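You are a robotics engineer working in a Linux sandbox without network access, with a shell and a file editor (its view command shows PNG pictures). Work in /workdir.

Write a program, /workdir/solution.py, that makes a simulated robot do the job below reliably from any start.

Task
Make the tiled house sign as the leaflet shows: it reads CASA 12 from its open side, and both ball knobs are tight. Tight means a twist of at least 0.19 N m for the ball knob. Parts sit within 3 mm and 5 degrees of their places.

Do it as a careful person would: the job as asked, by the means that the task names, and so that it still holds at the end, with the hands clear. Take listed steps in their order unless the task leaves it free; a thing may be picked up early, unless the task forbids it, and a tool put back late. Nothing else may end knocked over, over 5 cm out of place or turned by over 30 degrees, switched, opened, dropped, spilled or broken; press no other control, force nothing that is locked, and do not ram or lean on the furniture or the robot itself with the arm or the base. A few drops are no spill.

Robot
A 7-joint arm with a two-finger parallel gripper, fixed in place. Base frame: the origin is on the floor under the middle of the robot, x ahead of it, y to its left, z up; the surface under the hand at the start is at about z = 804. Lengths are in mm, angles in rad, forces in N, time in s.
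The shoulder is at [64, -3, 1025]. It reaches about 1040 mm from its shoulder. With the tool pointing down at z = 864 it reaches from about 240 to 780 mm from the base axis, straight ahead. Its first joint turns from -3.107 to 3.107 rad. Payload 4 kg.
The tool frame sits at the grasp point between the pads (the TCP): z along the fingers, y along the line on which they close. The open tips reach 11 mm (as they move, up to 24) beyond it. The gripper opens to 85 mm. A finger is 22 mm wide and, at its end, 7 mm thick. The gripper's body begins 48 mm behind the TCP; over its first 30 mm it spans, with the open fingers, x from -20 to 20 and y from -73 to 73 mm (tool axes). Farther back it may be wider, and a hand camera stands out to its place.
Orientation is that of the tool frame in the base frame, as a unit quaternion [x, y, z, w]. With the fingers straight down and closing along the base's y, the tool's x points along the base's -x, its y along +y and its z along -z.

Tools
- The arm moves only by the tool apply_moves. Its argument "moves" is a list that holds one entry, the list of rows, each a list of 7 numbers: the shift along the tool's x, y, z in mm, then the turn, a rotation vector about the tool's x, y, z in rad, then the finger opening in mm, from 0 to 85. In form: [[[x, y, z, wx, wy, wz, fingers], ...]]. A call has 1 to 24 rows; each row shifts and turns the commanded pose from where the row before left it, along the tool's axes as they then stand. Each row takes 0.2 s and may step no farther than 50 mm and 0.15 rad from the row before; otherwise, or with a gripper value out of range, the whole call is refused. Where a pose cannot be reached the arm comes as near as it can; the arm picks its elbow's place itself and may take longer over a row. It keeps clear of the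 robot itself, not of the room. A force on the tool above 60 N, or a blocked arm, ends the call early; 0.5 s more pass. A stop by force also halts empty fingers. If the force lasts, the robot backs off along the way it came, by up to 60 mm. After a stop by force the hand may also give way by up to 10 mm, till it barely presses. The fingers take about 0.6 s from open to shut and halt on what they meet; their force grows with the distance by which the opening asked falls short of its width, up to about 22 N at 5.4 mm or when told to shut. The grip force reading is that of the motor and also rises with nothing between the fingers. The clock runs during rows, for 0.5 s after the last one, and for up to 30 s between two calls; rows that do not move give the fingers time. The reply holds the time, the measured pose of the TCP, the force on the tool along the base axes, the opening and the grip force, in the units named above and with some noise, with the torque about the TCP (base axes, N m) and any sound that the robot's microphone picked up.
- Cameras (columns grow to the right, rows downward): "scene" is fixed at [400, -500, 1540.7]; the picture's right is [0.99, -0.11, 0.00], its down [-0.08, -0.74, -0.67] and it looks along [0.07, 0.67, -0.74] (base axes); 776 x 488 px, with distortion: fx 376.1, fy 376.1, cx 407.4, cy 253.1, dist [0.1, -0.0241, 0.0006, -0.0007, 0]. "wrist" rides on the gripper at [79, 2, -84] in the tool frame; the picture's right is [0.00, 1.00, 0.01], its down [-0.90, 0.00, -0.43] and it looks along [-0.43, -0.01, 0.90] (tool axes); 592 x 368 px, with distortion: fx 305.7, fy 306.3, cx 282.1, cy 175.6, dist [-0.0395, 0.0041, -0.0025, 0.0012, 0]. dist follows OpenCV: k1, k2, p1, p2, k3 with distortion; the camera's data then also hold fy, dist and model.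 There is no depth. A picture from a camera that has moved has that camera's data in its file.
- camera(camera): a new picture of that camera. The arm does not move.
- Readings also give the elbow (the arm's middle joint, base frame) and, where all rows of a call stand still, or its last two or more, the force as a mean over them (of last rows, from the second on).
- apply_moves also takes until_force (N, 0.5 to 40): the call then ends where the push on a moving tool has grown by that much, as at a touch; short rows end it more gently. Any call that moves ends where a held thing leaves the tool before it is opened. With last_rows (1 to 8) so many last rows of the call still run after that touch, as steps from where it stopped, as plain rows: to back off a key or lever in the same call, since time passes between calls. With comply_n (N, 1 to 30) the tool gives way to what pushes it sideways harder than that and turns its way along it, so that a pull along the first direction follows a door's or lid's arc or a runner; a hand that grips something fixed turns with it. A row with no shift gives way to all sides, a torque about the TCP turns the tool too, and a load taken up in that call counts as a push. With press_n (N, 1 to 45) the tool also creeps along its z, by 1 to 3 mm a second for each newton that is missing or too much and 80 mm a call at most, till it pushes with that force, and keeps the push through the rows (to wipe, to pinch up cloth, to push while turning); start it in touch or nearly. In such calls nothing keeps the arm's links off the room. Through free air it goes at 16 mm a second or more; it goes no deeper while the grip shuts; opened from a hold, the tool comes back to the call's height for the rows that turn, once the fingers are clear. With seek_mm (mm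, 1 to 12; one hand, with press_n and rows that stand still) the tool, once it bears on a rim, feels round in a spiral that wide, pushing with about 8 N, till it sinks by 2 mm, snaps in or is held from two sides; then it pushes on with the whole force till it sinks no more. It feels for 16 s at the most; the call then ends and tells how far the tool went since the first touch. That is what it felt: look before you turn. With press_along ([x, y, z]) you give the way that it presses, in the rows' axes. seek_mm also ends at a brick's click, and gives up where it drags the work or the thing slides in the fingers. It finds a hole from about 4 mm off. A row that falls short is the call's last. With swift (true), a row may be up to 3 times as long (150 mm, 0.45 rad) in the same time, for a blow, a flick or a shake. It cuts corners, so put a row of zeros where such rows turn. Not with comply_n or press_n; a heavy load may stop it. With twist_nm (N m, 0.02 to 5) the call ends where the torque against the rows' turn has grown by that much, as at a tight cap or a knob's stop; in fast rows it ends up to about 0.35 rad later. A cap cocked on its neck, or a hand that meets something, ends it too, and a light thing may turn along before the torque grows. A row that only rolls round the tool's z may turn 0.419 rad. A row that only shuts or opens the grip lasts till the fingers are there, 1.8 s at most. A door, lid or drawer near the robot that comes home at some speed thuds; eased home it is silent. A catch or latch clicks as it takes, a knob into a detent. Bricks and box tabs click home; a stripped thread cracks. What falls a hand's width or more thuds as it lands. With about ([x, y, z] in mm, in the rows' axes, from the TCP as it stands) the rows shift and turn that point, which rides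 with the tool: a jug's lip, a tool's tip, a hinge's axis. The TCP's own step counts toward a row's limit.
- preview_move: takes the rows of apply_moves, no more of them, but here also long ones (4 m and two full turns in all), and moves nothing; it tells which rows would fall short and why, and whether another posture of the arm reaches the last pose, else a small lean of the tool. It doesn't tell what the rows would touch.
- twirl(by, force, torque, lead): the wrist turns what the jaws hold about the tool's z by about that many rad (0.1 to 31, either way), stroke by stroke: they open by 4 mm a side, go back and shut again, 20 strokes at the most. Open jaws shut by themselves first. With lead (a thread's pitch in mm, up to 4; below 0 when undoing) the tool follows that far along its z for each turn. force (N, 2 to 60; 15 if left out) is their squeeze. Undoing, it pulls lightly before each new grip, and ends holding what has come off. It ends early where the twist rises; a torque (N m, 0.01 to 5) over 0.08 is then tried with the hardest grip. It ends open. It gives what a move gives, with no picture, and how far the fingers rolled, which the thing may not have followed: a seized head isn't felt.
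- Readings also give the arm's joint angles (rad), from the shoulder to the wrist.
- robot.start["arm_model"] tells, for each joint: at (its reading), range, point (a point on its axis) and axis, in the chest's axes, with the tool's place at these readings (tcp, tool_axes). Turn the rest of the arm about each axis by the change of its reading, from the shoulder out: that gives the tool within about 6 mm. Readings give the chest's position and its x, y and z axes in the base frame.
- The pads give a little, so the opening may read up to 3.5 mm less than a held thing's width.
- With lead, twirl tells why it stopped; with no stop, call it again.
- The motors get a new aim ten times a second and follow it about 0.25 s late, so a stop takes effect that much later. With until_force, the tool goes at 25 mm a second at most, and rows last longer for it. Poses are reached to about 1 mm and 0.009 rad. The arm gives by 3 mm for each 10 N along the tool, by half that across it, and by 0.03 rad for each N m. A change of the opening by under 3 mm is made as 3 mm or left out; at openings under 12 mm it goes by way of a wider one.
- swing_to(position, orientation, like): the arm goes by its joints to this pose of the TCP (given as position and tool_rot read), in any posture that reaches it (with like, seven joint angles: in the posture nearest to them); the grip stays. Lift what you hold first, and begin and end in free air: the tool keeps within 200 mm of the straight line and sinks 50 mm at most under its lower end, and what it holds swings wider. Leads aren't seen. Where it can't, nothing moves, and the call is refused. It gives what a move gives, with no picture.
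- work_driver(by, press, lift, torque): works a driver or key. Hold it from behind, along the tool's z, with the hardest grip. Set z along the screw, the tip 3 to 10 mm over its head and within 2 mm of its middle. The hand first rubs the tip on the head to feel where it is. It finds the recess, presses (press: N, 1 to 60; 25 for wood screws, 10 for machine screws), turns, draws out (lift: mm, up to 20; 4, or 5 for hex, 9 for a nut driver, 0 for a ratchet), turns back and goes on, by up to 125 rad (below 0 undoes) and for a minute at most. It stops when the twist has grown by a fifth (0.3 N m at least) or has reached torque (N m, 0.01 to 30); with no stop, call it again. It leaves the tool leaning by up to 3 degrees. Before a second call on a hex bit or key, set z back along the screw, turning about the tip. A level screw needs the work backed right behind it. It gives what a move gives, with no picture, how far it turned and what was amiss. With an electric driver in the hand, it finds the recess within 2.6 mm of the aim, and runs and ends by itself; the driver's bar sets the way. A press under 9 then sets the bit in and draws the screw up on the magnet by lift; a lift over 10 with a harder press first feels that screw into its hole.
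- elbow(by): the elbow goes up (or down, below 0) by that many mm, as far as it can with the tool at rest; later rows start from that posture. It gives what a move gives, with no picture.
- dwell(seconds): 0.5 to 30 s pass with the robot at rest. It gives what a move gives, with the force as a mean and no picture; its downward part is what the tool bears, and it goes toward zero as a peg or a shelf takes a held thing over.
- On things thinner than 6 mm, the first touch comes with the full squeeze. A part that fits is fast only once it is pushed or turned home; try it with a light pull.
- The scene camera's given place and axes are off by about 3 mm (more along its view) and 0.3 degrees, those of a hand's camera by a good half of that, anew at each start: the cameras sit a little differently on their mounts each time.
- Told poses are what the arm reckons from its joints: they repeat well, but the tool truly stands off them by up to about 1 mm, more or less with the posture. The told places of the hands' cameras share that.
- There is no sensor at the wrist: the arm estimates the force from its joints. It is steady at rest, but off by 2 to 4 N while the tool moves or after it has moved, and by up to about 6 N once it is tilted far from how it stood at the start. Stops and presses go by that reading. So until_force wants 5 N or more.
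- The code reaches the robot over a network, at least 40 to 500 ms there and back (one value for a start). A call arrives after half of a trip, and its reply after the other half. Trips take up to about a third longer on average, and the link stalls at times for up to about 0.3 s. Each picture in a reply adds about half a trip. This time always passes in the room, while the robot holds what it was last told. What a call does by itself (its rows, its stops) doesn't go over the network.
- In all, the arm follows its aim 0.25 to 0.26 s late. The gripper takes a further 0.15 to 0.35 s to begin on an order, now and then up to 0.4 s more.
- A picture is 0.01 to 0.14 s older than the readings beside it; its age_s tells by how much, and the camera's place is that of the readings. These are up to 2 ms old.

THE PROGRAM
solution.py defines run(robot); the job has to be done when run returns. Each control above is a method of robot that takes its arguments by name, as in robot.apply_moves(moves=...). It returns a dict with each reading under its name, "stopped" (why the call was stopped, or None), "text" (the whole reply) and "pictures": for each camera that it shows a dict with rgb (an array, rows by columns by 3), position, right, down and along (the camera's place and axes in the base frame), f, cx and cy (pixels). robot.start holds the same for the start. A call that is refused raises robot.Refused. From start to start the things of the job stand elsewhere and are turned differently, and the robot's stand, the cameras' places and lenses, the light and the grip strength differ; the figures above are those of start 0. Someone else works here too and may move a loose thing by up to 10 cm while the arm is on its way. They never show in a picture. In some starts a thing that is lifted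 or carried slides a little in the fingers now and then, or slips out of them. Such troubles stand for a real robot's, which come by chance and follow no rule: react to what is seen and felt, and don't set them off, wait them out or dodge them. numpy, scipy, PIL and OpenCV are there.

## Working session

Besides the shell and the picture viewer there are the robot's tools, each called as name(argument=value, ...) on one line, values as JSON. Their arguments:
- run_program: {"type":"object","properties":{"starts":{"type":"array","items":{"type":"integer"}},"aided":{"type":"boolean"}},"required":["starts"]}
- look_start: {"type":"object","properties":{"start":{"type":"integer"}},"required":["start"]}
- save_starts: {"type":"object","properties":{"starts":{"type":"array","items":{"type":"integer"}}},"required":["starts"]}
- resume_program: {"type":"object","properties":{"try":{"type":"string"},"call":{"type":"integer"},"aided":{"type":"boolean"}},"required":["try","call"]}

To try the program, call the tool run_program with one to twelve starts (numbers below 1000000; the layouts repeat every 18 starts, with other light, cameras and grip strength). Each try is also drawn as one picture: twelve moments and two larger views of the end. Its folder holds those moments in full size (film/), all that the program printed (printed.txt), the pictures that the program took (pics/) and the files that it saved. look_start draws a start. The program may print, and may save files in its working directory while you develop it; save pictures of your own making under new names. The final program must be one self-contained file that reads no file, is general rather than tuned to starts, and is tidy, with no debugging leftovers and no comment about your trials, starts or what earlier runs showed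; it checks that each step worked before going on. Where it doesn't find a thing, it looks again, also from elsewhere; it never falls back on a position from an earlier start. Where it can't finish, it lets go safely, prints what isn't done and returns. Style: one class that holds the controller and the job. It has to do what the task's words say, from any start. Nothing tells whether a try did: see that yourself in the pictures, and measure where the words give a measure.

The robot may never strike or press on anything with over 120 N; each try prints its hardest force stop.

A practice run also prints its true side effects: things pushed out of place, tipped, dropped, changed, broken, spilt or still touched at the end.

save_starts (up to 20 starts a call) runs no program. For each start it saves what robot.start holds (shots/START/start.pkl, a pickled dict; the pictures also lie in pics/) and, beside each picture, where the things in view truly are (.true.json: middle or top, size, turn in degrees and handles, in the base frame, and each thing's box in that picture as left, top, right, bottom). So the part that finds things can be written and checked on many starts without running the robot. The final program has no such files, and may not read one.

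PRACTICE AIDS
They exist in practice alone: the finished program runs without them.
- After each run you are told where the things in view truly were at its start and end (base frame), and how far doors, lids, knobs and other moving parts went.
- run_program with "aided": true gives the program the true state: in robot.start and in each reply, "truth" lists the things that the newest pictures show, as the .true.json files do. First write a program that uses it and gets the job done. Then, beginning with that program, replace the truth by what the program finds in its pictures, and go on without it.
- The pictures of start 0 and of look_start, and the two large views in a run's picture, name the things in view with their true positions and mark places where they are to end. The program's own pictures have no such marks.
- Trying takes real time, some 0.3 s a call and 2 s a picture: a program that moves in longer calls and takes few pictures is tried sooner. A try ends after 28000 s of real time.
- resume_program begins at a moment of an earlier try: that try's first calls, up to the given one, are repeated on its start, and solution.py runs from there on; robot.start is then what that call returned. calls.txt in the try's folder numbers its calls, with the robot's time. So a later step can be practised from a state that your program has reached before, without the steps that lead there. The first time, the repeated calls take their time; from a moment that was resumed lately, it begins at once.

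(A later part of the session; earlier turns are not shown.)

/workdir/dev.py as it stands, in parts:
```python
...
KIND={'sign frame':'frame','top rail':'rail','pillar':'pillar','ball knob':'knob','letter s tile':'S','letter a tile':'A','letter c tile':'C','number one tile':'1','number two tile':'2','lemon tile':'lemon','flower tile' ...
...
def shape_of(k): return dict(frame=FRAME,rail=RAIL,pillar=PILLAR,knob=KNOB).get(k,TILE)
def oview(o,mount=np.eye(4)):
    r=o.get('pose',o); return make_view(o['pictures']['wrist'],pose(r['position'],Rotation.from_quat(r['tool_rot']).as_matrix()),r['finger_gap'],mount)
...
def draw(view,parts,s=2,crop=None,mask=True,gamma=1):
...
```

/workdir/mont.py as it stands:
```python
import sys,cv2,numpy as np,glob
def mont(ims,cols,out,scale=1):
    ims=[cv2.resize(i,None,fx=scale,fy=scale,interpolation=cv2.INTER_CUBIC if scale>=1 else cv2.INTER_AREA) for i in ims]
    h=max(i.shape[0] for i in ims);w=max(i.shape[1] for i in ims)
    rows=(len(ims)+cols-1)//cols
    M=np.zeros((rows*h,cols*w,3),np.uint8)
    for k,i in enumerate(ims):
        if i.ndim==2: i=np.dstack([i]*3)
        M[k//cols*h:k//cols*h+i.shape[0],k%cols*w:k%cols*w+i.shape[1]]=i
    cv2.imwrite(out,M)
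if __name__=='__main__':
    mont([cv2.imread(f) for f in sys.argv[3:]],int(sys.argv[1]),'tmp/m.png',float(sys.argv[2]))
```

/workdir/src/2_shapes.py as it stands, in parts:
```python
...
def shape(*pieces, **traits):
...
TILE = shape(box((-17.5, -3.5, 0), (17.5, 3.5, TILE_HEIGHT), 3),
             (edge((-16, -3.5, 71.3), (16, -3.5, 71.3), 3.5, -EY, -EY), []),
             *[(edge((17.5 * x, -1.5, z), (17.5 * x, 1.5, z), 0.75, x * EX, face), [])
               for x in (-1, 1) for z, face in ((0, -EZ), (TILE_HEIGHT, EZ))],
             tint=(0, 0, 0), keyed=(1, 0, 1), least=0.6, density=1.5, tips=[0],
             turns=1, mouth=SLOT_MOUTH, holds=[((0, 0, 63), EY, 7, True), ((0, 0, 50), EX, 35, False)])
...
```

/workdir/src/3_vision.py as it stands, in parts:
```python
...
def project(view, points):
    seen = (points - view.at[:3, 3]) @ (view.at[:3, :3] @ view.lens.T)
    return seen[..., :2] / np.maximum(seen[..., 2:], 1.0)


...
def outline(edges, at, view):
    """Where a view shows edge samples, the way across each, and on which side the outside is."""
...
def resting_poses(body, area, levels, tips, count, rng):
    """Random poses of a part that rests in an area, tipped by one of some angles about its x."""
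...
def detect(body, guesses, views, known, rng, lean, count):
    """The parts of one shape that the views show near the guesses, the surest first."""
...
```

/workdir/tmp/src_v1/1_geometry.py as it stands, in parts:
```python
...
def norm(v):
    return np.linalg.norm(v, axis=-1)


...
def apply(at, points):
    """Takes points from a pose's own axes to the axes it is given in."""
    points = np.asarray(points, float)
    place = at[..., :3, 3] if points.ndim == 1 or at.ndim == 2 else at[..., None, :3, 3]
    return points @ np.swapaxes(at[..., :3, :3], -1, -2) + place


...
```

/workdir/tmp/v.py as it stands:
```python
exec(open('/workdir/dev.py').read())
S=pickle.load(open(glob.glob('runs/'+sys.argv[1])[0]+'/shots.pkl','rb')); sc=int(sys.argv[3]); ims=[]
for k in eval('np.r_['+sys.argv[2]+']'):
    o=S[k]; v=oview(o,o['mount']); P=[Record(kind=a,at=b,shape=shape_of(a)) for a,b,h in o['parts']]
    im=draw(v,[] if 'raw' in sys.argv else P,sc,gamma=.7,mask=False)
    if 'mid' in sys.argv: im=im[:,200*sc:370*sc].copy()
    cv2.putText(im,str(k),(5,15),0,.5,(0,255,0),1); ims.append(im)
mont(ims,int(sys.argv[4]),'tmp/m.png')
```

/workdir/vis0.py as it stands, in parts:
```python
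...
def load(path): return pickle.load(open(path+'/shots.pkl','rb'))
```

run_program(starts=[0,3,4,7], aided=true)

```text
start 0: the program ran to its end; ended at 981 s after 686 calls; force stops 0; side effects: none; picture: runs/015_start0/film.png
truly, at the start (base frame, mm): sign frame middle [596.0, 167.0, 854.0], turned -83.0 degrees; letter s tile middle [443.0, 562.0, 850.0], turned 113.0 degrees; lemon tile middle [593.0, -281.0, 850.0], turned -80.0 degrees; number one tile middle [569.0, -159.0, 850.0], turned -80.0 degrees; letter a tile middle [614.0, -233.0, 850.0], turned -85.0 degrees; flower tile middle [519.0, 510.0, 850.0], turned -81.0 degrees; pillar middle [333.0, 508.0, 850.0], turned -15.0 degrees; letter a tile middle [413.0, 511.0, 850.0], turned 104.0 degrees; number two tile middle [483.0, 566.0, 850.0], turned -99.0 degrees; lemon tile middle [495.0, 439.0, 850.0], turned 96.0 degrees; letter c tile middle [499.0, -178.0, 850.0], turned 107.0 degrees; pillar middle [443.0, -210.0, 850.0], turned -154.0 degrees; top rail middle [416.0, 124.0, 839.0], turned 96.0 degrees; ball knob middle [402.0, 425.0, 825.0], turned 51.0 degrees; ball knob middle [432.0, -171.0, 825.0], turned -72.0 degrees; left tile rack middle [428.0, 501.0, 819.0], turned -84.0 degrees
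truly, at the end (base frame, mm): sign frame middle [596.0, 167.0, 854.0], turned -83.0 degrees; letter s tile middle [591.0, 206.0, 848.0], turned -83.0 degrees; lemon tile middle [615.0, 12.0, 848.0], turned -83.0 degrees; number one tile middle [606.0, 91.0, 848.0], turned -83.0 degrees; letter a tile middle [596.0, 167.0, 848.0], turned -83.0 degrees; flower tile middle [601.0, 129.0, 848.0], turned -83.0 degrees; pillar middle [572.0, 362.0, 848.0], turned -33.0 degrees; letter a tile middle [586.0, 245.0, 848.0], turned -83.0 degrees; number two tile middle [611.0, 52.0, 848.0], turned -83.0 degrees; lemon tile middle [577.0, 323.0, 848.0], turned -83.0 degrees; letter c tile middle [582.0, 283.0, 848.0], turned -83.0 degrees; pillar middle [621.0, -27.0, 848.0], turned 110.0 degrees; top rail middle [597.0, 167.0, 913.0], turned 97.0 degrees; ball knob middle [402.0, 425.0, 825.0], turned 51.0 degrees; ball knob middle [432.0, -171.0, 825.0], turned -72.0 degrees; sign leaflet middle [759.0, 146.0, 937.0], turned -84.0 degrees
pillar: it did not go in
pillar: it did not go in
rail: the hand cannot get at it
rail: the hand cannot get at it
rail: the hand cannot get at it
rail: the hand cannot get at it
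rail: the hand cannot get at it
rail: the hand cannot get at it
not done rail

start 3: the program did not end by itself; ended at 94 s after 54 calls; force stops 0; side effects: none; picture: runs/015_start3/film.png
truly, at the start (base frame, mm): sign frame middle [533.0, 135.0, 849.0], turned -83.0 degrees; letter s tile middle [532.0, -290.0, 845.0], turned -84.0 degrees; lemon tile middle [393.0, 448.0, 845.0], turned 79.0 degrees; number one tile middle [503.0, -148.0, 845.0], turned 84.0 degrees; letter a tile middle [466.0, 447.0, 845.0], turned -85.0 degrees; flower tile middle [422.0, 526.0, 845.0], turned -84.0 degrees; pillar middle [331.0, 481.0, 845.0], turned 38.0 degrees; letter a tile middle [416.0, -169.0, 845.0], turned -86.0 degrees; number two tile middle [500.0, 533.0, 845.0], turned -92.0 degrees; lemon tile middle [460.0, 399.0, 845.0], turned 72.0 degrees; letter c tile middle [511.0, -248.0, 845.0], turned -95.0 degrees; pillar middle [362.0, -187.0, 845.0], turned 108.0 degrees; top rail middle [374.0, 110.0, 838.0], turned -93.0 degrees; ball knob middle [295.0, 369.0, 814.0], turned -108.0 degrees; ball knob middle [449.0, -301.0, 820.0], turned 96.0 degrees; rail rest middle [379.0, 125.0, 808.0], turned -86.0 degrees
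truly, at the end (base frame, mm): sign frame middle [533.0, 135.0, 849.0], turned -83.0 degrees; letter s tile middle [532.0, -290.0, 845.0], turned -84.0 degrees; lemon tile middle [393.0, 448.0, 845.0], turned 79.0 degrees; number one tile middle [503.0, -148.0, 845.0], turned 84.0 degrees; letter a tile middle [466.0, 447.0, 845.0], turned -85.0 degrees; flower tile middle [422.0, 526.0, 845.0], turned -84.0 degrees; pillar middle [331.0, 481.0, 845.0], turned 38.0 degrees; letter a tile middle [416.0, -169.0, 845.0], turned -86.0 degrees; number two tile middle [500.0, 533.0, 845.0], turned -92.0 degrees; lemon tile middle [460.0, 399.0, 845.0], turned 72.0 degrees; letter c tile middle [511.0, -248.0, 845.0], turned -95.0 degrees; pillar middle [362.0, -187.0, 845.0], turned 108.0 degrees; top rail middle [374.0, 110.0, 838.0], turned -93.0 degrees; ball knob middle [295.0, 369.0, 814.0], turned -108.0 degrees; ball knob middle [449.0, -301.0, 820.0], turned 96.0 degrees; left tile rack middle [407.0, 461.0, 814.0], turned -89.0 degrees
truly, parts that move: calculator seven key slides from 0 (shut) to 2 (open) mm: -0 at the start, -0 to -0 on the way, -0 at the end; postal scale tare button slides from 0 (shut) to 2 (open) mm: -0 at the start, -0 to -0 on the way, -0 at the end

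start 4: the program ran to its end; ended at 582 s after 383 calls; force stops 0; side effects: sign tile2 is still touched; picture: runs/015_start4/film.png
truly, at the start (base frame, mm): sign frame middle [600.0, 156.0, 852.0], turned -84.0 degrees; letter s tile middle [525.0, 499.0, 847.0], turned -69.0 degrees; lemon tile middle [600.0, -174.0, 847.0], turned -69.0 degrees; number one tile middle [470.0, -130.0, 847.0], turned 108.0 degrees; letter a tile middle [438.0, 533.0, 847.0], turned 94.0 degrees; flower tile middle [578.0, -99.0, 847.0], turned 109.0 degrees; pillar middle [403.0, 475.0, 848.0], turned -101.0 degrees; letter a tile middle [539.0, 429.0, 847.0], turned -74.0 degrees; number two tile middle [590.0, -247.0, 847.0], turned -77.0 degrees; lemon tile middle [513.0, 559.0, 847.0], turned -71.0 degrees; letter c tile middle [466.0, 473.0, 847.0], turned -80.0 degrees; pillar middle [408.0, -199.0, 848.0], turned -134.0 degrees; top rail middle [460.0, 129.0, 836.0], turned -91.0 degrees; ball knob middle [406.0, 372.0, 822.0], turned 59.0 degrees; ball knob middle [446.0, -287.0, 822.0], turned -179.0 degrees; right tile rack middle [509.0, -195.0, 817.0], turned -74.0 degrees
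truly, at the end (base frame, mm): sign frame middle [601.0, 156.0, 852.0], turned -84.0 degrees; letter s tile middle [596.0, 195.0, 845.0], turned -84.0 degrees; lemon tile middle [600.0, -174.0, 847.0], turned -69.0 degrees; number one tile middle [470.0, -130.0, 847.0], turned 108.0 degrees; letter a tile middle [660.0, -25.0, 945.0], turned -75.0 degrees; flower tile middle [578.0, -99.0, 847.0], turned 109.0 degrees; pillar middle [403.0, 475.0, 848.0], turned -101.0 degrees; letter a tile middle [593.0, 234.0, 845.0], turned -85.0 degrees; number two tile middle [590.0, -247.0, 847.0], turned -77.0 degrees; lemon tile middle [585.0, 312.0, 845.0], turned -84.0 degrees; letter c tile middle [589.0, 273.0, 845.0], turned -84.0 degrees; pillar middle [408.0, -199.0, 848.0], turned -134.0 degrees; top rail middle [460.0, 129.0, 836.0], turned -91.0 degrees; ball knob middle [406.0, 372.0, 822.0], turned 59.0 degrees; ball knob middle [446.0, -287.0, 822.0], turned -179.0 degrees; sign leaflet middle [743.0, 159.0, 934.0], turned -84.0 degrees
A: it did not go in
A: it did not go in
A: it did not go in
A: it did not go in
A: it did not go in
A: it did not go in
A: it did not go in
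not done A

start 7: the program ran to its end; ended at 805 s after 601 calls; force stops 0; side effects: none; picture: runs/015_start7/film.png
truly, at the start (base frame, mm): sign frame middle [622.0, -11.0, 848.0], turned -89.0 degrees; letter s tile middle [464.0, 390.0, 843.0], turned -92.0 degrees; lemon tile middle [628.0, -404.0, 843.0], turned -90.0 degrees; number one tile middle [628.0, -281.0, 843.0], turned -99.0 degrees; letter a tile middle [600.0, -345.0, 843.0], turned 78.0 degrees; flower tile middle [468.0, 340.0, 843.0], turned 66.0 degrees; pillar middle [406.0, 357.0, 844.0], turned -117.0 degrees; letter a tile middle [573.0, 298.0, 843.0], turned -98.0 degrees; number two tile middle [533.0, -287.0, 843.0], turned -89.0 degrees; lemon tile middle [551.0, 360.0, 843.0], turned -94.0 degrees; letter c tile middle [566.0, 242.0, 843.0], turned -96.0 degrees; pillar middle [447.0, -302.0, 844.0], turned 5.0 degrees; top rail middle [423.0, -14.0, 837.0], turned 100.0 degrees; ball knob middle [446.0, 243.0, 818.0], turned -45.0 degrees; ball knob middle [439.0, -428.0, 818.0], turned -159.0 degrees; rail rest middle [432.0, -30.0, 807.0], turned -85.0 degrees
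truly, at the end (base frame, mm): sign frame middle [622.0, -10.0, 848.0], turned -89.0 degrees; letter s tile middle [621.0, 29.0, 841.0], turned -89.0 degrees; lemon tile middle [624.0, -166.0, 841.0], turned -89.0 degrees; number one tile middle [623.0, -87.0, 841.0], turned -89.0 degrees; letter a tile middle [622.0, -10.0, 841.0], turned -89.0 degrees; flower tile middle [622.0, -48.0, 841.0], turned -89.0 degrees; pillar middle [619.0, 186.0, 842.0], turned -103.0 degrees; letter a tile middle [620.0, 68.0, 841.0], turned -89.0 degrees; number two tile middle [624.0, -127.0, 841.0], turned -89.0 degrees; lemon tile middle [619.0, 146.0, 841.0], turned -89.0 degrees; letter c tile middle [620.0, 107.0, 841.0], turned -89.0 degrees; pillar middle [625.0, -206.0, 842.0], turned 139.0 degrees; top rail middle [622.0, -11.0, 901.0], turned 91.0 degrees; ball knob middle [468.0, 184.0, 810.0], turned 90.0 degrees; ball knob middle [439.0, -428.0, 818.0], turned -159.0 degrees; left tile rack middle [482.0, 322.0, 813.0], turned -97.0 degrees
C: it did not go in
rail: it did not go in
knob: it found no way there; nothing moved
knob: it found no way there; nothing moved
knob: it found no way there; nothing moved
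knob: it found no way there; nothing moved
knob: it found no way there; nothing moved
knob: it found no way there; nothing moved
not done knob
```

```bash
cd /workdir; ls runs/015_start3; cat runs/015_start3/printed.txt | tail -5; tail -4 runs/015_start3/log.txt | cut -c1-250; tail -3 runs/015_start3/calls.txt; for s in 0 4 7; do echo == $s; grep -E 'hand|fit frame|^!' runs/015_start$s/log.txt | cut -c1-130; done
```

```text
calls.txt
film
film.png
log.txt
pics
printed.txt
solution.py
< seek 6.8s [('knob', np.float64(1.1), [313.0, 370.0, 817.0]), ('knob', np.float64(1.03), [429.0, -304.0, 819.0])]
> seek    (230, 200)   call 54
< seek 12.9s [('rail', np.float64(0.91), [374.0, 109.0, 817.0])]
> seek    (280, 640)   call 54
52 92.9 s apply_moves
53 94.0 s dwell
54 94.0 s camera
== 0
    hand lemon 0.86 [ 0.51  0.36 -3.21] [ 1.5  2.6 -1.1] foot [ 0.34  0.46 -3.21]
    fit frame 0.88 [ 0.34 -0.26 -0.02] [ 0.1 -0.  -0.8]
    hand C 0.83 [0.23 0.04 0.56] [-3.   0.2 -0.2] foot [ 0.22 -0.15  0.56]
    fit frame 0.88 [ 0.02 -0.15  0.01] [ 0.  -0.2 -1.7]
    hand A 0.86 [  0.23   0.07 -17.86] [ -2.4 -41.2  -0.2] foot [  2.82  -0.08 -17.81]
    fit frame 0.77 [ 0.27 -0.28 -0.01] [ 0.1  0.  -0.3]
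    hand S 0.81 [0.65 0.27 0.83] [ 3.2  4.7 -0.8] foot [0.36 0.47 0.83]
    fit frame 0.88 [-0.21  0.14 -0.02] [ 0.1  0.  -0.7]
    hand A 0.78 [-0.03  0.04  0.14] [ 2.5 -1.9 -0.2] foot [0.09 0.2  0.14]
    fit frame 0.88 [ 0.05 -0.12 -0.01] [0.1 0.  1.2]
    hand flower 0.80 [ 0.38  0.04 -3.03] [-0.5 -1.4 -0.1] foot [ 0.47  0.01 -3.02]
    fit frame 0.79 [ 0.06  0.06 -0.01] [ 0.1 -0.   0.9]
    hand 1 0.79 [ 0.14 -0.1  -0.57] [-3.   4.8  0.3] foot [-0.16 -0.29 -0.57]
    fit frame 0.78 [-0.17 -0.08 -0.01] [0.  0.  0.5]
    hand 2 0.80 [-0.14 -0.03  0.38] [-1.9 -4.9  0.1] foot [ 0.16 -0.16  0.38]
    fit frame 0.76 [ 0.36 -0.04 -0.01] [ 0.1  0.  -0. ]
    hand lemon 0.76 [ 0.39  0.27 -1.11] [-0.2  6.3 -0.8] foot [-0.01  0.25 -1.11]
    fit frame 0.88 [-0.03  0.23 -0.02] [0.1 0.  0.3]
    hand pillar 0.78 [ 0.32  0.16 -1.64] [-4.3  0.4  0. ] foot [ 0.3  -0.09 -1.63]
    fit frame 0.61 [-0.2  -0.03  0.02] [ 0.1 -0.1  0. ]
    fit frame 0.79 [-0.22 -0.16  0.03] [ 0.1 -2.   0.3]
! insert RuntimeError('it did not go in')
    hand pillar 0.78 [-0.1   0.09 -0.  ] [-0.3 -4.3  0. ] foot [ 0.16  0.08 -0.  ]
    fit frame 0.69 [-0.1   0.18  0.01] [ 0.1 -0.1 -0.8]
    fit frame 0.78 [-0.01 -0.05 -0.14] [ 0.1 -2.1 -0.1]
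! insert RuntimeError('it did not go in')
    hand pillar 0.80 [-0.19  0.22 -0.71] [2.5 8.5 0. ] foot [-0.69  0.37 -0.71]
    fit frame 0.75 [-0.07  0.09  0.02] [ 0.1 -0.1 -0. ]
    hand pillar 0.83 [0.22 0.1  0.02] [-2.8  4.5  0. ] foot [-0.04 -0.07  0.02]
    fit frame 0.75 [0.6  0.28 0.02] [-0.1  0.2 -0.7]
    hand rail 0.76 [-0.    0.03  0.24] [20.5 -6.4  0.8] foot [0.01 0.08 0.24]
    hand rail 0.73 [ 0.18 -0.31  0.93] [ 5.5 -9.8 -0. ] foot [ 0.21 -0.3   0.93]
    fit frame 0.77 [ 0.08  0.42 -0.01] [ 0.  -0.   0.4]
! plan_grasp RuntimeError('the hand cannot get at it')
! pick RuntimeError('the hand cannot get at it')
! plan_grasp RuntimeError('the hand cannot get at it')
! pick RuntimeError('the hand cannot get at it')
! plan_grasp RuntimeError('the hand cannot get at it')
! pick RuntimeError('the hand cannot get at it')
! plan_grasp RuntimeError('the hand cannot get at it')
! pick RuntimeError('the hand cannot get at it')
! plan_grasp RuntimeError('the hand cannot get at it')
! pick RuntimeError('the hand cannot get at it')
! plan_grasp RuntimeError('the hand cannot get at it')
! pick RuntimeError('the hand cannot get at it')
== 4
    hand lemon 0.86 [ 1.11  0.19 -1.22] [ 1.2  9.1 -0.6] foot [ 0.53  0.27 -1.21]
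    fit frame 0.89 [ 0.19 -0.1  -0.01] [-0.1 -0.  -0.5]
    hand C 0.89 [ 0.66  0.3  -0.82] [ 2.2  4.4 -1.2] foot [ 0.39  0.44 -0.82]
    fit frame 0.89 [0.22 0.   0.  ] [-0.  -0.  -1.3]
    hand A 0.88 [ 0.87  0.02 -0.96] [ 0.3  6.8 -0.2] foot [ 0.44  0.04 -0.96]
    fit frame 0.88 [-0.06 -0.25  0.01] [ 0.1 -0.1 -0.2]
    hand S 0.88 [ 0.08  0.   -0.91] [-0.2  4.9 -0.1] foot [-0.23 -0.01 -0.91]
    fit frame 0.88 [-0.43 -0.29 -0.01] [ 0.1 -0.  -0.1]
    hand A 0.87 [-2.61  0.46  9.65] [ 2.7 25.6 -1.4] foot [-4.23  0.63  9.68]
    fit frame 0.84 [-0.24 -0.62 -0.01] [ 0.1 -0.  -0.5]
    fit frame 0.70 [-0.29  0.08  0.38] [ 0.5 -0.5  2.6]
! insert RuntimeError('it did not go in')
    hand A 0.79 [-2.33  0.05 -1.09] [ -8.4 -64.4  -0. ] foot [ 1.12 -0.4  -1.13]
    fit frame 0.81 [-0.2   0.04 -0.01] [ 0.   0.  -1.1]
    fit frame 0.70 [ 0.02 -0.22 -0.35] [-0.2 -0.6 -1.1]
! insert RuntimeError('it did not go in')
    hand A 0.84 [-3.02  0.02  9.82] [-0.7 11.9 -0. ] foot [-3.67 -0.01  9.89]
    fit frame 0.85 [-0.22  0.05 -0.01] [ 0.  -0.  -1.3]
    fit frame 0.72 [-0.07  0.28 -0.24] [-0.3 -0.4 -0.1]
! insert RuntimeError('it did not go in')
    hand A 0.82 [ 0.62  0.29 -3.98] [  5.9 -26.5  -1.3] foot [ 1.81  0.57 -4.17]
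    fit frame 0.84 [-0.27  0.02  0.01] [ 0.   0.1 -0.7]
    fit frame 0.71 [-0.04  0.   -0.17] [-0.2 -0.4  0.2]
! insert RuntimeError('it did not go in')
    hand A 0.83 [1.02 0.1  2.04] [ 2.  23.7 -0.4] foot [-0.13  0.19  2.24]
    fit frame 0.86 [ 0.08 -0.03 -0.01] [ 0.  -0.  -0.6]
    fit frame 0.71 [ 0.05 -0.    0.28] [ 0.7 -0.5 -0. ]
! insert RuntimeError('it did not go in')
    hand A 0.81 [-0.94  0.02 -0.8 ] [ -1.5 -43.2   0. ] foot [ 1.07 -0.05 -1.04]
    fit frame 0.84 [-0.24  0.11 -0.01] [ 0.  -0.1 -1.2]
    fit frame 0.70 [ 0.04  0.17 -0.29] [-0.3 -0.5  0.2]
! insert RuntimeError('it did not go in')
    hand A 0.80 [-0.6   0.17  7.41] [-6.4 38.1 -0.7] foot [-2.39 -0.13  7.75]
    fit frame 0.85 [-0.09 -0.05 -0.01] [ 0.  -0.1 -1.2]
    fit frame 0.74 [ 0.01  0.16 -0.28] [-0.3 -0.6 -0.5]
! insert RuntimeError('it did not go in')
== 7
    hand lemon 0.86 [0.68 0.11 0.17] [ 0.6  6.5 -0.4] foot [0.27 0.15 0.17]
    fit frame 0.87 [-0.15  0.17 -0.02] [-0.   0.  -0.1]
    hand C 0.81 [0.03 0.34 3.41] [ 2.9 40.5 -1. ] foot [-2.53  0.52  3.45]
    fit frame 0.87 [ 0.08  0.38 -0.  ] [ 0.1  0.1 -0.1]
    fit frame 0.80 [ 0.03 -0.08  0.16] [ 0.1 -0.5 -0.4]
! insert RuntimeError('it did not go in')
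    hand C 0.83 [ 0.76 -0.12 -7.98] [ -4.9 -44.1   0.4] foot [ 3.38 -0.41 -7.93]
    fit frame 0.88 [ 0.17  0.11 -0.01] [0.1 0.1 0.2]
    hand A 0.83 [0.64 0.19 0.27] [ 0.6  6.6 -0.6] foot [0.23 0.22 0.27]
    fit frame 0.89 [-0.08  0.14  0.02] [ 0.1 -0.  -0.9]
    hand S 0.83 [0.53 0.13 0.38] [ 3.4  4.6 -0.4] foot [0.24 0.34 0.38]
    fit frame 0.88 [-0.02  0.05  0.02] [ 0.1 -0.1  0.3]
    hand A 0.84 [ 0.05  0.02 -5.93] [ 1.6 20.3 -0.1] foot [-1.23  0.12 -5.92]
    fit frame 0.81 [0.6  0.01 0.  ] [ 0.1 -0.   0.3]
    hand flower 0.83 [-0.39  0.15  1.07] [-0.2  7.5 -0.5] foot [-0.87  0.14  1.07]
    fit frame 0.85 [ 0.17 -0.17 -0.  ] [ 0.1 -0.  -0.1]
    hand 1 0.83 [-0.53  0.15  2.03] [ 2.7  7.6 -0.5] foot [-1.01  0.32  2.03]
    fit frame 0.85 [0.16 0.01 0.  ] [ 0.1 -0.   0.2]
    hand 2 0.83 [-1.94  0.29  0.27] [ 0.6 -5.3 -0.9] foot [-1.61  0.33  0.27]
    fit frame 0.86 [0.06 0.07 0.  ] [ 0.1 -0.   0.1]
    hand lemon 0.82 [0.12 0.18 0.4 ] [ 3.  -3.6 -0.6] foot [0.35 0.36 0.4 ]
    fit frame 0.87 [-0.12  0.12  0.  ] [ 0. -0. -0.]
    hand pillar 0.79 [0.12 0.2  0.07] [4.  0.6 0. ] foot [0.09 0.43 0.07]
    fit frame 0.77 [-0.21 -0.33  0.  ] [-0.2 -0.   0.2]
    hand pillar 0.81 [0.44 0.34 0.09] [-3.5 -0.  -0. ] foot [0.44 0.14 0.09]
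    fit frame 0.73 [0.3  0.84 0.01] [-0.1 -0.1 -0.8]
    hand rail 0.77 [ 0.35 -0.15  0.66] [ 8.7 -1.5  1. ] foot [ 0.35 -0.13  0.66]
    hand rail 0.73 [0.06 0.2  0.53] [4.5 3.2 1.4] foot [0.06 0.21 0.53]
    fit frame 0.77 [-0.07 -0.04  0.01] [-0.   0.   0.1]
    fit frame 0.50 [-0.39  0.75  0.41] [ 0.4 -1.7 -0.5]
! insert RuntimeError('it did not go in')
    hand rail 0.66 [-0.18  0.33 -1.79] [  2.4 195.9  -3.6] foot [-0.45  0.33 -1.85]
    hand rail 0.72 [ 0.04 -0.03  1.09] [ 1.4  1.  -2.2] foot [ 0.04 -0.03  1.09]
    fit frame 0.52 [ 0.03  0.16 -0.  ] [ 0. -0.  0.]
    hand knob 0.72 [-0.02 -0.    0.39] [ -0.5 -41.2   0.6] foot [-0.01  0.01  1.38]
! find Refused('it found no way there; nothing moved')
! find Refused('it found no way there; nothing moved')
! find Refused('it found no way there; nothing moved')
! find Refused('it found no way there; nothing moved')
! find Refused('it found no way there; nothing moved')
! find Refused('it found no way there; nothing moved')
```

```bash
cd /workdir && free -m; cat /sys/fs/cgroup/memory.max /sys/fs/cgroup/memory.events 2>/dev/null; grep -h '< seek' runs/015_start*/log.txt | cut -c1-30 | tr '\n' ' '; cat > tmp/mem.py <<'E'
exec(open('/workdir/dev.py').read())
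import resource
S=pickle.load(open('runs/015_start4/shots.pkl','rb')); M=S[-1]['mount']; V=[oview(o,M) for o in S[:15]]; F=S[20]['parts'][0][1]
print(resource.getrusage(0).ru_maxrss/1e3)
rng=np.random.default_rng(0); c=apply(F,(0,-110,0)); area=np.array([c[:2]-(280,640),c[:2]+(280,640)]); t=time.process_time()
G=resting_poses(TILE,area,F[2,3]+np.array([0,8,8]),[0],int(1.5*560*1280),rng); r=detect(TILE,G,V,[],rng,0,30)
print(resource.getrusage(0).ru_maxrss/1e3,time.process_time()-t,len(r))
E
python3 tmp/mem.py; python3 - <<'E'
import pickle
for s in (0,4,7):
  S=pickle.load(open('runs/015_start%d/shots.pkl'%s,'rb'))
  print(s,[(i,o['held']) for i,o in enumerate(S) if o['held']])
E
```

```text
               total        used        free      shared  buff/cache   available
Mem:            3984         303        3537          13         364        3681
Swap:              0           0           0
< seek 5.6s [('frame', np.floa < seek 5.1s [('pillar', np.flo < seek 7.4s [('knob', np.float < seek 12.2s [('rail', np.floa < seek 13.5s [('lemon', np.flo < seek 14.6s [] < seek 14.1s [('S', np.float64 < seek 4.4s [('rail', np.float < seek 4.3s [('rail', np.float < seek 4.3s [('rail', np.float < seek 5.5s [('frame', np.floa < seek 5.1s [('pillar', np.flo < seek 6.8s [('knob', np.float < seek 12.9s [('rail', np.floa < seek 5.5s [('frame', np.floa < seek 5.2s [('pillar', np.flo < seek 7.2s [('knob', np.float < seek 12.5s [('rail', np.floa < seek 13.0s [('2', np.float64 < seek 5.8s [('frame', np.floa < seek 5.2s [('pillar', np.flo < seek 7.3s [('knob', np.float < seek 12.6s [('rail', np.floa < seek 15.6s [('S', np.float64 240.248
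1192.644 17.186606744000002 10
0 [(37, 'lemon'), (41, 'C'), (45, 'A'), (49, 'S'), (53, 'A'), (57, 'flower'), (61, '1'), (65, '2'), (69, 'lemon'), (73, 'pillar'), (74, 'pillar'), (75, 'pillar'), (76, 'pillar'), (77, 'pillar'), (78, 'pillar'), (79, 'pillar'), (80, 'pillar'), (81, 'pillar'), (85, 'pillar'), (91, 'rail'), (92, 'rail')]
4 [(17, 'lemon'), (21, 'C'), (25, 'A'), (29, 'S'), (33, 'A'), (34, 'A'), (35, 'A'), (36, 'A'), (37, 'A'), (38, 'A'), (39, 'A'), (40, 'A'), (41, 'A'), (42, 'A'), (43, 'A'), (44, 'A'), (45, 'A'), (46, 'A'), (47, 'A'), (48, 'A'), (49, 'A'), (50, 'A'), (51, 'A'), (52, 'A'), (53, 'A'), (54, 'A'), (55, 'A'), (56, 'A'), (57, 'A'), (58, 'A'), (59, 'A'), (60, 'A')]
7 [(17, 'lemon'), (21, 'C'), (22, 'C'), (23, 'C'), (24, 'C'), (25, 'C'), (29, 'A'), (33, 'S'), (37, 'A'), (41, 'flower'), (45, '1'), (49, '2'), (53, 'lemon'), (57, 'pillar'), (61, 'pillar'), (67, 'rail'), (68, 'rail'), (69, 'rail'), (70, 'rail'), (71, 'rail'), (72, 'rail'), (73, 'rail'), (80, 'knob')]
```

```bash
cd /workdir && cat > tmp/h2.py <<'E'
exec(open('/workdir/dev.py').read())
ims=[]
for a in sys.argv[1:]:
  run_,ks=a.split(':'); S=pickle.load(open('runs/%s/shots.pkl'%run_,'rb'))
  for k in map(int,ks.split(',')):
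    o=S[k]; v=oview(o,o['mount']); p=[Record(kind=a,at=b,shape=shape_of(a)) for a,b,h in o['parts'] if h][0]
    im=draw(v,[],3,gamma=.7,mask=False)
    for at,col,dx in((p.at,(255,0,0),-1),(o['hand'],(0,255,0),1)):
        l=outline(p.shape.edges,at,v)
        for uv in project(v,l.points[l.facing]):
            if (uv[0]-project(v,at[:3,3])[0])*dx>0: cv2.circle(im,tuple(np.int32(((uv+.5)*3-.5)*16)),14,col,-1,cv2.LINE_AA,4)
    t=[t for t in o['truth'] or [] if KIND.get(t['name'])==p.kind and norm(t['centre']-apply(p.at,p.shape.middle))<30]
    T=Rotation.from_quat(o['pose']['tool_rot']).as_matrix()
    if t: print(run_,k,'true-prior',(t[0]['centre']-apply(p.at,p.shape.middle))@T*[-1,1,-1],'true-fit',(t[0]['centre']-apply(o['hand'],p.shape.middle))@T*[-1,1,-1],t[0]['tilt'],t[0]['centre'])
    ims.append(im[330:1060,740:980].copy())
mont(ims,8,'tmp/m.png')
E
python3 tmp/h2.py 015_start4:29,33,37,41 015_start7:21,25,37 015_start0:45
```

```text
015_start4 29 true-prior [-0.93  0.52 -0.26] true-fit [-0.88  0.52  0.66] 0 [597.0, 196.0, 920.0]
015_start4 33 true-prior [ 0.2  -0.46 -0.34] true-fit [  2.67  -0.99 -10.24] 0 [601.0, 155.0, 920.0]
015_start4 37 true-prior [  3.01  -1.58 -10.47] true-fit [ 4.44 -1.49 -9.4 ] 2 [602.0, 160.0, 919.0]
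015_start4 41 true-prior [ 3.63 -0.63 -9.14] true-fit [  6.38  -0.64 -19.17] 2 [600.0, 159.0, 911.0]
015_start7 21 true-prior [-1.14 -0.15 -5.95] true-fit [-0.16 -0.56 -9.39] 1 [620.0, 106.0, 910.0]
015_start7 25 true-prior [ 0.2  -0.93 -8.61] true-fit [-1.18 -0.7  -0.57] 3 [619.0, 105.0, 907.0]
015_start7 37 true-prior [-0.73  0.04 -7.08] true-fit [ 0.24 -0.02 -1.21] 0 [622.0, -11.0, 909.0]
015_start0 45 true-prior [ -0.72  -0.52 -16.88] true-fit [-0.37 -0.53  1.  ] 3 [586.0, 245.0, 905.0]
```

View /workdir/tmp/m.png

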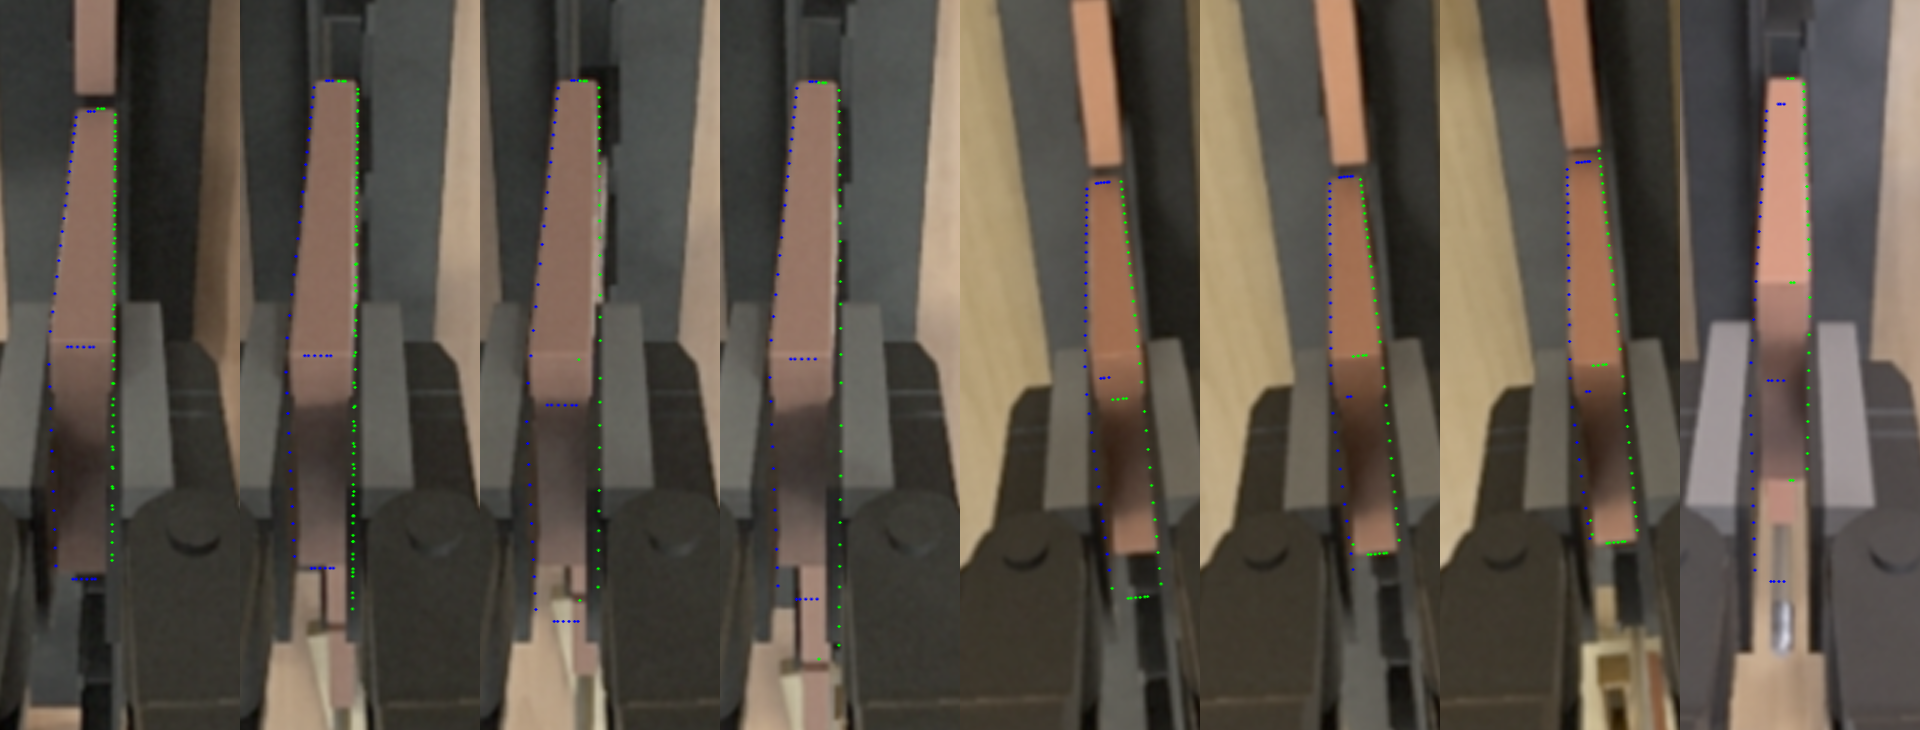

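```bash
cd /workdir && cat > lg.sh <<'E'
#!/bin/bash
# lg.sh run 'pattern' nth lines
awk -v p="$2" -v n="$3" -v m="$4" '$0~p{c++} c>=n&&k<m{print;k++}' runs/$1/log.txt | sed -e "s/'until_force'/uf/; s/q3,7/q/; s/np.float64//; s/, /,/g; s/ apply//; s/  */ /g; s/the push on the tool grew.*/PUSH/" | cut -c1-${5:-150}
E
chmod +x lg.sh; ./lg.sh 015_start0 '> insert pillar' 1 14; echo; ./lg.sh 015_start0 '> insert pillar' 2 14; echo;  ./lg.sh 015_start0 '> insert pillar' 3 14; echo; ./lg.sh 015_start0 '> pick rail' 1 50 | grep -v PIC
```

```text
> insert pillar call 484
 #485 722.3 3 [442.9,-211.2,1004.3] F [-1.4,2.1,-2.4] Mz -0.24 gap 16.7 q -0.265 1.997
 #486 725.3 12 [619.4,-28.5,1003.2] F [-1.1,0.9,-3.0] Mz -0.34 gap 16.7 q 0.049 0.017
 #488 PIC 73
 hand pillar 0.78 [ 0.32 0.16 -1.64] [-4.3 0.4 0. ] foot [ 0.3 -0.09 -1.63]
 fit frame 0.61 [-0.2 -0.03 0.02] [ 0.1 -0.1 0. ]
 #489 727.8 swing [620.3,-27.2,1006.4] F [1.2,0.0,-1.5] Mz -0.3 gap 16.7 q 0.047 0.019
 #491 729.6 swing [620.1,-27.2,1006.3] F [1.1,0.1,-1.4] Mz -0.31 gap 16.7 q 0.047 0.019
 #493 731.5 swing [620.1,-27.2,1006.3] F [1.3,0.0,-1.5] Mz -0.31 gap 16.7 q 0.047 0.019
 #495 733.4 swing [620.1,-27.2,1006.3] F [1.4,-0.3,-1.4] Mz -0.3 gap 16.7 q 0.047 0.019
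 #497 735.3 swing [620.1,-27.2,1006.3] F [1.2,0.1,-1.4] Mz -0.31 gap 16.7 q 0.047 0.019
 #499 738.1 5 {uf: 6.0} [620.0,-28.2,981.7] F [0.2,0.4,-2.3] Mz -0.21 gap 16.7 q 0.047 0.021
 #500 740.1 7 {uf: 6.0} [620.0,-27.3,971.4] F [-0.2,1.8,-2.8] Mz -0.34 gap 16.7 q 0.045 0.019
 #501 741.5 18 {uf: 6.0} [620.0,-27.4,963.3] F [-1.8,1.2,-2.7] Mz -0.3 gap 16.7 q 0.045 0.021 stopped in row 4: the force on the tool changed by as mu

> insert pillar call 511
 #512 754.9 8 [619.8,-26.2,1006.4] F [0.7,2.5,-0.6] Mz -0.18 gap 16.7 q 0.042 0.014
 #514 PIC 77
 hand pillar 0.78 [-0.1 0.09 -0. ] [-0.3 -4.3 0. ] foot [ 0.16 0.08 -0. ]
 fit frame 0.69 [-0.1 0.18 0.01] [ 0.1 -0.1 -0.8]
 #515 758.0 swing [619.7,-27.4,1006.1] F [0.6,3.1,-1.0] Mz -0.19 gap 16.7 q 0.042 0.017
 #517 760.6 5 {uf: 6.0} [619.6,-27.3,981.9] F [-0.2,2.1,-1.6] Mz -0.07 gap 16.7 q 0.04 0.017
 #518 762.6 7 {uf: 6.0} [619.3,-27.9,972.1] F [-2.3,1.5,-3.9] Mz -0.1 gap 16.7 q 0.04 0.019
 #519 764.0 18 {uf: 6.0} [619.9,-27.9,963.2] F [0.8,-0.5,0.8] Mz -0.14 gap 16.7 q 0.04 0.019 stopped in row 4: the force on the tool changed by as muc
 #520 765.6 5 [619.7,-27.8,1006.5] F [-1.2,0.7,-2.5] Mz -0.31 gap 16.7 q 0.042 0.017
> find_frame_again call 520
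> find frame call 520
 #521 766.6 2 [594.6,20.4,1005.9] F [-1.9,1.8,-1.2] Mz -0.29 gap 16.7 q 0.024 -0.033
 #523 PIC 78

> insert pillar call 529
 #530 776.3 8 [620.8,-26.4,1005.2] F [-2.4,1.9,-3.5] Mz -0.15 gap 16.7 q 0.037 0.016
 #532 PIC 81
 hand pillar 0.80 [-0.19 0.22 -0.71] [2.5 8.5 0. ] foot [-0.69 0.37 -0.71]
 fit frame 0.75 [-0.07 0.09 0.02] [ 0.1 -0.1 -0. ]
 #533 779.4 swing [620.1,-27.7,1005.8] F [-0.3,2.4,-3.1] Mz -0.28 gap 16.7 q 0.037 0.017
 #535 781.3 swing [620.1,-27.5,1005.9] F [-0.4,2.2,-3.1] Mz -0.29 gap 16.7 q 0.037 0.017
 #537 783.2 swing [620.1,-27.5,1005.9] F [-0.4,2.5,-3.0] Mz -0.29 gap 16.7 q 0.037 0.017
 #539 785.0 swing [620.1,-27.5,1005.9] F [-0.4,2.6,-3.0] Mz -0.29 gap 16.7 q 0.037 0.017
 #541 786.9 swing [620.1,-27.5,1005.9] F [-0.5,2.4,-3.1] Mz -0.3 gap 16.7 q 0.037 0.017
 #543 789.6 5 {uf: 6.0} [619.4,-27.4,982.5] F [0.3,1.6,-1.4] Mz -0.33 gap 16.7 q 0.035 0.017
 #544 791.6 7 {uf: 6.0} [619.3,-27.4,973.0] F [-2.2,0.9,-0.4] Mz -0.26 gap 16.7 q 0.035 0.019
 #545 795.8 18 {uf: 6.0} [619.5,-27.5,883.9] F [-0.6,1.5,-1.2] Mz -0.26 gap 16.7 q 0.031 0.021
> release call 545

> pick rail call 587
> plan_grasp rail call 587
< plan_grasp 0.0s ((1.3),16,'tilt',2)
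 #588 849.4 7 [416.8,122.3,942.2] F [0.3,3.1,-0.8] Mz -0.05 gap 36.3 q 0.19 -1.672
 #589 850.6 3 [415.9,120.7,870.8] F [-1.5,1.3,-1.8] Mz -0.18 gap 36.3 q 0.171 -1.614
 #590 851.4 swing [416.1,121.6,871.2] F [-1.4,1.0,-1.8] Mz -0.18 gap 36.3 q 0.171 -1.616
> still_there rail call 593
 fit rail 0.67 [ 0.3 -2.95 0.09] [-0.1 0.5 3.9]
< still_there 0.0s False
 #594 855.8 7 {uf: 6.0} [416.3,122.3,838.3] F [-0.9,3.2,0.3] Mz -0.1 gap 36.3 q 0.155 -1.592
 #595 857.2 2 [416.3,122.3,838.4] F [-1.3,2.9,0.3] Mz -0.1 gap 20.1 q 0.155 -1.592 mean force: [-1.1,2.97,0.37]
 #596 858.4 3 [415.8,122.0,863.1] F [-1.3,2.8,-6.5] Mz -0.55 gap 20.1 q 0.171 -1.611
> insert rail call 596
 #597 859.6 3 [416.5,122.4,963.5] F [-1.1,1.6,-4.5] Mz -0.22 gap 20.1 q 0.204 -1.679
 #598 860.8 3 [527.2,156.2,955.0] F [-1.4,-0.7,-4.6] Mz -0.14 gap 20.1 q 0.19 -1.59
 #599 861.6 1 [527.5,155.3,953.8] F [-2.3,1.2,-4.2] Mz -0.18 gap 20.1 q 0.187 -1.58
 hand rail 0.76 [-0. 0.03 0.24] [20.5 -6.4 0.8] foot [0.01 0.08 0.24]
 #602 865.5 2 [595.8,164.4,957.6] F [0.2,1.9,-3.6] Mz -0.1 gap 20.1 q 0.195 -1.583
 #603 866.4 1 [595.9,164.9,952.8] F [-0.3,1.7,-5.4] Mz -0.03 gap 20.1 q 0.195 -1.581
 hand rail 0.73 [ 0.18 -0.31 0.93] [ 5.5 -9.8 -0. ] foot [ 0.21 -0.3 0.93]
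 fit frame 0.77 [ 0.08 0.42 -0.01] [ 0. -0. 0.4]
 #606 870.1 swing [596.4,164.1,952.8] F [-2.0,1.3,-4.2] Mz -0.18 gap 20.1 q 0.199 -1.587
 #608 872.8 5 {uf: 6.0} [596.3,164.1,927.7] F [0.0,1.0,-4.4] Mz -0.34 gap 20.1 q 0.195 -1.576
 #609 874.8 7 {uf: 6.0} [596.6,164.8,919.0] F [-2.9,0.8,-4.7] Mz -0.21 gap 20.1 q 0.194 -1.573
 #610 876.1 3 {uf: 6.0} [596.6,164.7,912.7] F [-0.9,0.4,-3.1] Mz -0.23 gap 20.1 q 0.19 -1.567 stopped in row 3: the force on the tool changed by as mu
> release call 610
 #611 877.5 2 [596.6,164.7,912.8] F [-0.3,0.1,-1.5] Mz -0.24 gap 31.6 q 0.192 -1.567 mean force: [-0.54,0.12,-1.88]
 #612 878.9 4 [595.8,161.5,942.8] F [1.7,2.3,-0.4] Mz -0.2 gap 31.6 q 0.197 -1.574
< insert 3.5s 
> find rail call 612
 #613 880.4 1 [596.0,161.6,965.5] F [-0.3,-0.3,-1.6] Mz -0.18 gap 84.9 q 0.206 -1.588
 #614 882.3 3 [618.5,38.6,981.0] F [-1.0,0.9,-0.9] Mz -0.18 gap 84.9 q 0.274 -1.52
 #617 885.9 4 [589.6,183.1,981.2] F [0.6,2.5,-2.3] Mz -0.03 gap 84.9 q 0.145 -1.318
 #620 888.9 4 [552.2,322.5,980.2] F [-1.6,1.2,-0.2] Mz -0.09 gap 84.9 q 0.077 -1.328
> still_there rail call 622
 fit rail 0.49 [0.38 0.65 5.38] [-8.9 14.9 -1.5]
< still_there 0.1s False
 #623 892.6 8 [688.4,148.1,1021.3] F [-0.2,0.6,-2.6] Mz -0.21 gap 84.9 q -0.106 0.01
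 #626 898.5 20 [516.3,139.2,1036.3] F [0.6,2.0,-0.2] Mz -0.27 gap 84.9 q -0.702 2.243
> seek call 628
< seek 4.4s [('rail',(0.69),[614.0,165.0,808.0])]
< find 5.1s [614.04 165.47 807.57] tilt 7.9 in frame [ 3.12 17.57 3.44]
```

```bash
cd /workdir && ./lg.sh 015_start7 '> insert rail' 1 22 | grep -v PIC | tail -9; echo; ./lg.sh 015_start7 '> insert rail' 2 24 | tail -10;  ./lg.sh 015_start7 '> stand_up' 1 30; python3 tmp/v.py 015_start0 73,91,92,94 1 2
```

```text
 #504 690.3 swing [622.4,-14.1,945.8] F [1.9,1.2,-3.7] Mz -0.08 gap 20.0 q 0.452 -1.248
 #506 692.2 swing [622.4,-14.1,945.8] F [1.8,1.2,-3.7] Mz -0.08 gap 20.0 q 0.454 -1.248
 #508 694.1 swing [622.4,-14.1,945.8] F [1.7,1.3,-3.8] Mz -0.08 gap 20.0 q 0.454 -1.248
 #510 696.8 5 {uf: 6.0} [621.5,-13.8,920.9] F [1.2,1.7,-3.0] Mz 0.08 gap 20.0 q 0.445 -1.234
 #511 698.8 7 {uf: 6.0} [621.9,-13.3,912.3] F [1.1,1.3,-2.9] Mz -0.13 gap 20.0 q 0.442 -1.229
 #512 700.2 3 {uf: 6.0} [622.4,-13.4,907.2] F [0.9,0.6,-2.3] Mz -0.09 gap 20.0 q 0.438 -1.227 stopped in row 3: the force on the tool changed by as mu
 #513 701.6 4 [621.5,-14.3,945.2] F [2.3,0.1,-4.6] Mz -0.16 gap 20.0 q 0.45 -1.25
> find_frame_again call 513
> find frame call 513

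 #539 732.0 swing [621.8,-17.3,945.5] F [1.2,1.2,-3.0] Mz -0.1 gap 20.0 q 0.391 -1.112
 #541 733.9 swing [621.8,-17.3,945.5] F [1.2,1.2,-2.8] Mz -0.1 gap 20.0 q 0.391 -1.112
 #543 736.5 5 {uf: 6.0} [622.1,-17.3,921.5] F [-0.7,0.9,-2.2] Mz 0.0 gap 20.0 q 0.382 -1.087
 #544 738.5 7 {uf: 6.0} [621.9,-17.5,911.9] F [0.5,0.1,-2.7] Mz -0.09 gap 20.0 q 0.379 -1.079
 #545 739.7 3 {uf: 6.0} [622.1,-17.1,901.0] F [0.0,0.5,-2.6] Mz -0.04 gap 20.0 q 0.375 -1.07
> release call 545
 #546 741.1 2 [622.0,-17.1,901.0] F [0.9,1.5,-0.2] Mz -0.02 gap 31.6 q 0.374 -1.061 mean force: [0.39,1.31,-0.69]
 #547 742.5 4 [621.3,-26.3,929.9] F [0.5,0.8,0.6] Mz -0.07 gap 31.6 q 0.382 -1.077
< insert 3.5s 
> find rail call 547
> stand_up knob call 563
> pick knob call 563
> plan_grasp knob call 563
< plan_grasp 0.9s ((4.3),16,'tilt',19)
 #564 767.3 24 [433.3,227.4,963.3] F [0.5,1.5,-0.4] Mz -0.12 gap 41.6 q 0.344 -1.888
 #565 768.3 2 [438.7,224.2,962.9] F [-0.7,1.2,-0.2] Mz -0.16 gap 41.6 q 0.375 -2.028
 #566 769.7 4 [437.9,224.3,863.7] F [0.6,1.2,2.1] Mz -0.11 gap 41.6 q 0.26 -1.766
 #567 770.5 swing [438.6,224.7,864.2] F [0.6,0.6,1.8] Mz 0.03 gap 41.6 q 0.262 -1.77
 #569 772.4 swing [438.6,224.7,864.2] F [0.6,0.8,1.8] Mz 0.02 gap 41.6 q 0.262 -1.77
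 #571 774.2 swing [438.6,224.7,864.2] F [0.6,0.6,1.7] Mz 0.03 gap 41.6 q 0.262 -1.77
 #573 776.1 swing [438.6,224.7,864.2] F [0.6,0.7,1.8] Mz 0.03 gap 41.6 q 0.262 -1.77
 #575 778.0 swing [438.6,224.7,864.2] F [0.7,0.6,1.8] Mz 0.03 gap 41.6 q 0.262 -1.77
 #578 PIC 79
> still_there knob call 578
 fit knob 0.82 [-0.16 0.32 0.08] [ 0. -0. 9.8]
< still_there 0.0s True
 #579 782.3 7 {uf: 6.0} [441.3,233.8,833.7] F [0.1,1.4,0.0] Mz -0.12 gap 41.6 q 0.202 -1.696
 #580 783.8 2 [441.2,233.7,833.9] F [0.3,1.4,0.3] Mz -0.12 gap 26.8 q 0.202 -1.696 mean force: [0.2,1.47,0.31]
 #581 785.0 3 [441.0,233.6,857.7] F [-0.7,1.2,-0.4] Mz -0.14 gap 26.8 q 0.255 -1.773
 #582 786.6 4 [441.5,233.2,979.1] F [0.1,0.3,1.0] Mz -0.1 gap 26.8 q 0.393 -2.086
 #584 PIC 80
 hand knob 0.72 [-0.02 -0. 0.39] [ -0.5 -41.2 0.6] foot [-0.01 0.01 1.38]
 #585 792.1 17 [482.1,201.9,980.9] F [1.3,-4.3,-2.8] Mz -0.3 gap 26.8 q 0.632 -1.784
 #586 793.7 5 [482.6,199.7,852.3] F [1.5,-4.6,-1.9] Mz -0.51 gap 26.8 q 0.592 -1.934
 #587 795.1 5 {uf: 6.0} [482.2,199.8,846.0] F [1.4,-3.3,-0.7] Mz -0.36 gap 26.8 q 0.59 -1.946 stopped in row 4: the force on the tool changed by as mu
> release call 587
 #588 796.5 2 [482.5,199.8,846.8] F [1.4,-3.4,0.4] Mz -0.41 gap 38.4 q 0.59 -1.939 mean force: [1.23,-3.48,-0.03]
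 #589 798.0 4 [485.2,229.0,854.4] F [1.3,-4.1,-0.8] Mz -0.43 gap 38.4 q 0.927 -1.77
> find knob call 589
 #590 799.3 4 [486.0,229.9,880.6] F [1.3,-3.6,-2.5] Mz -0.32 gap 85.2 q 0.932 -1.737 out of reach,approached as far as the arm can: row 1 (row 1: join
```

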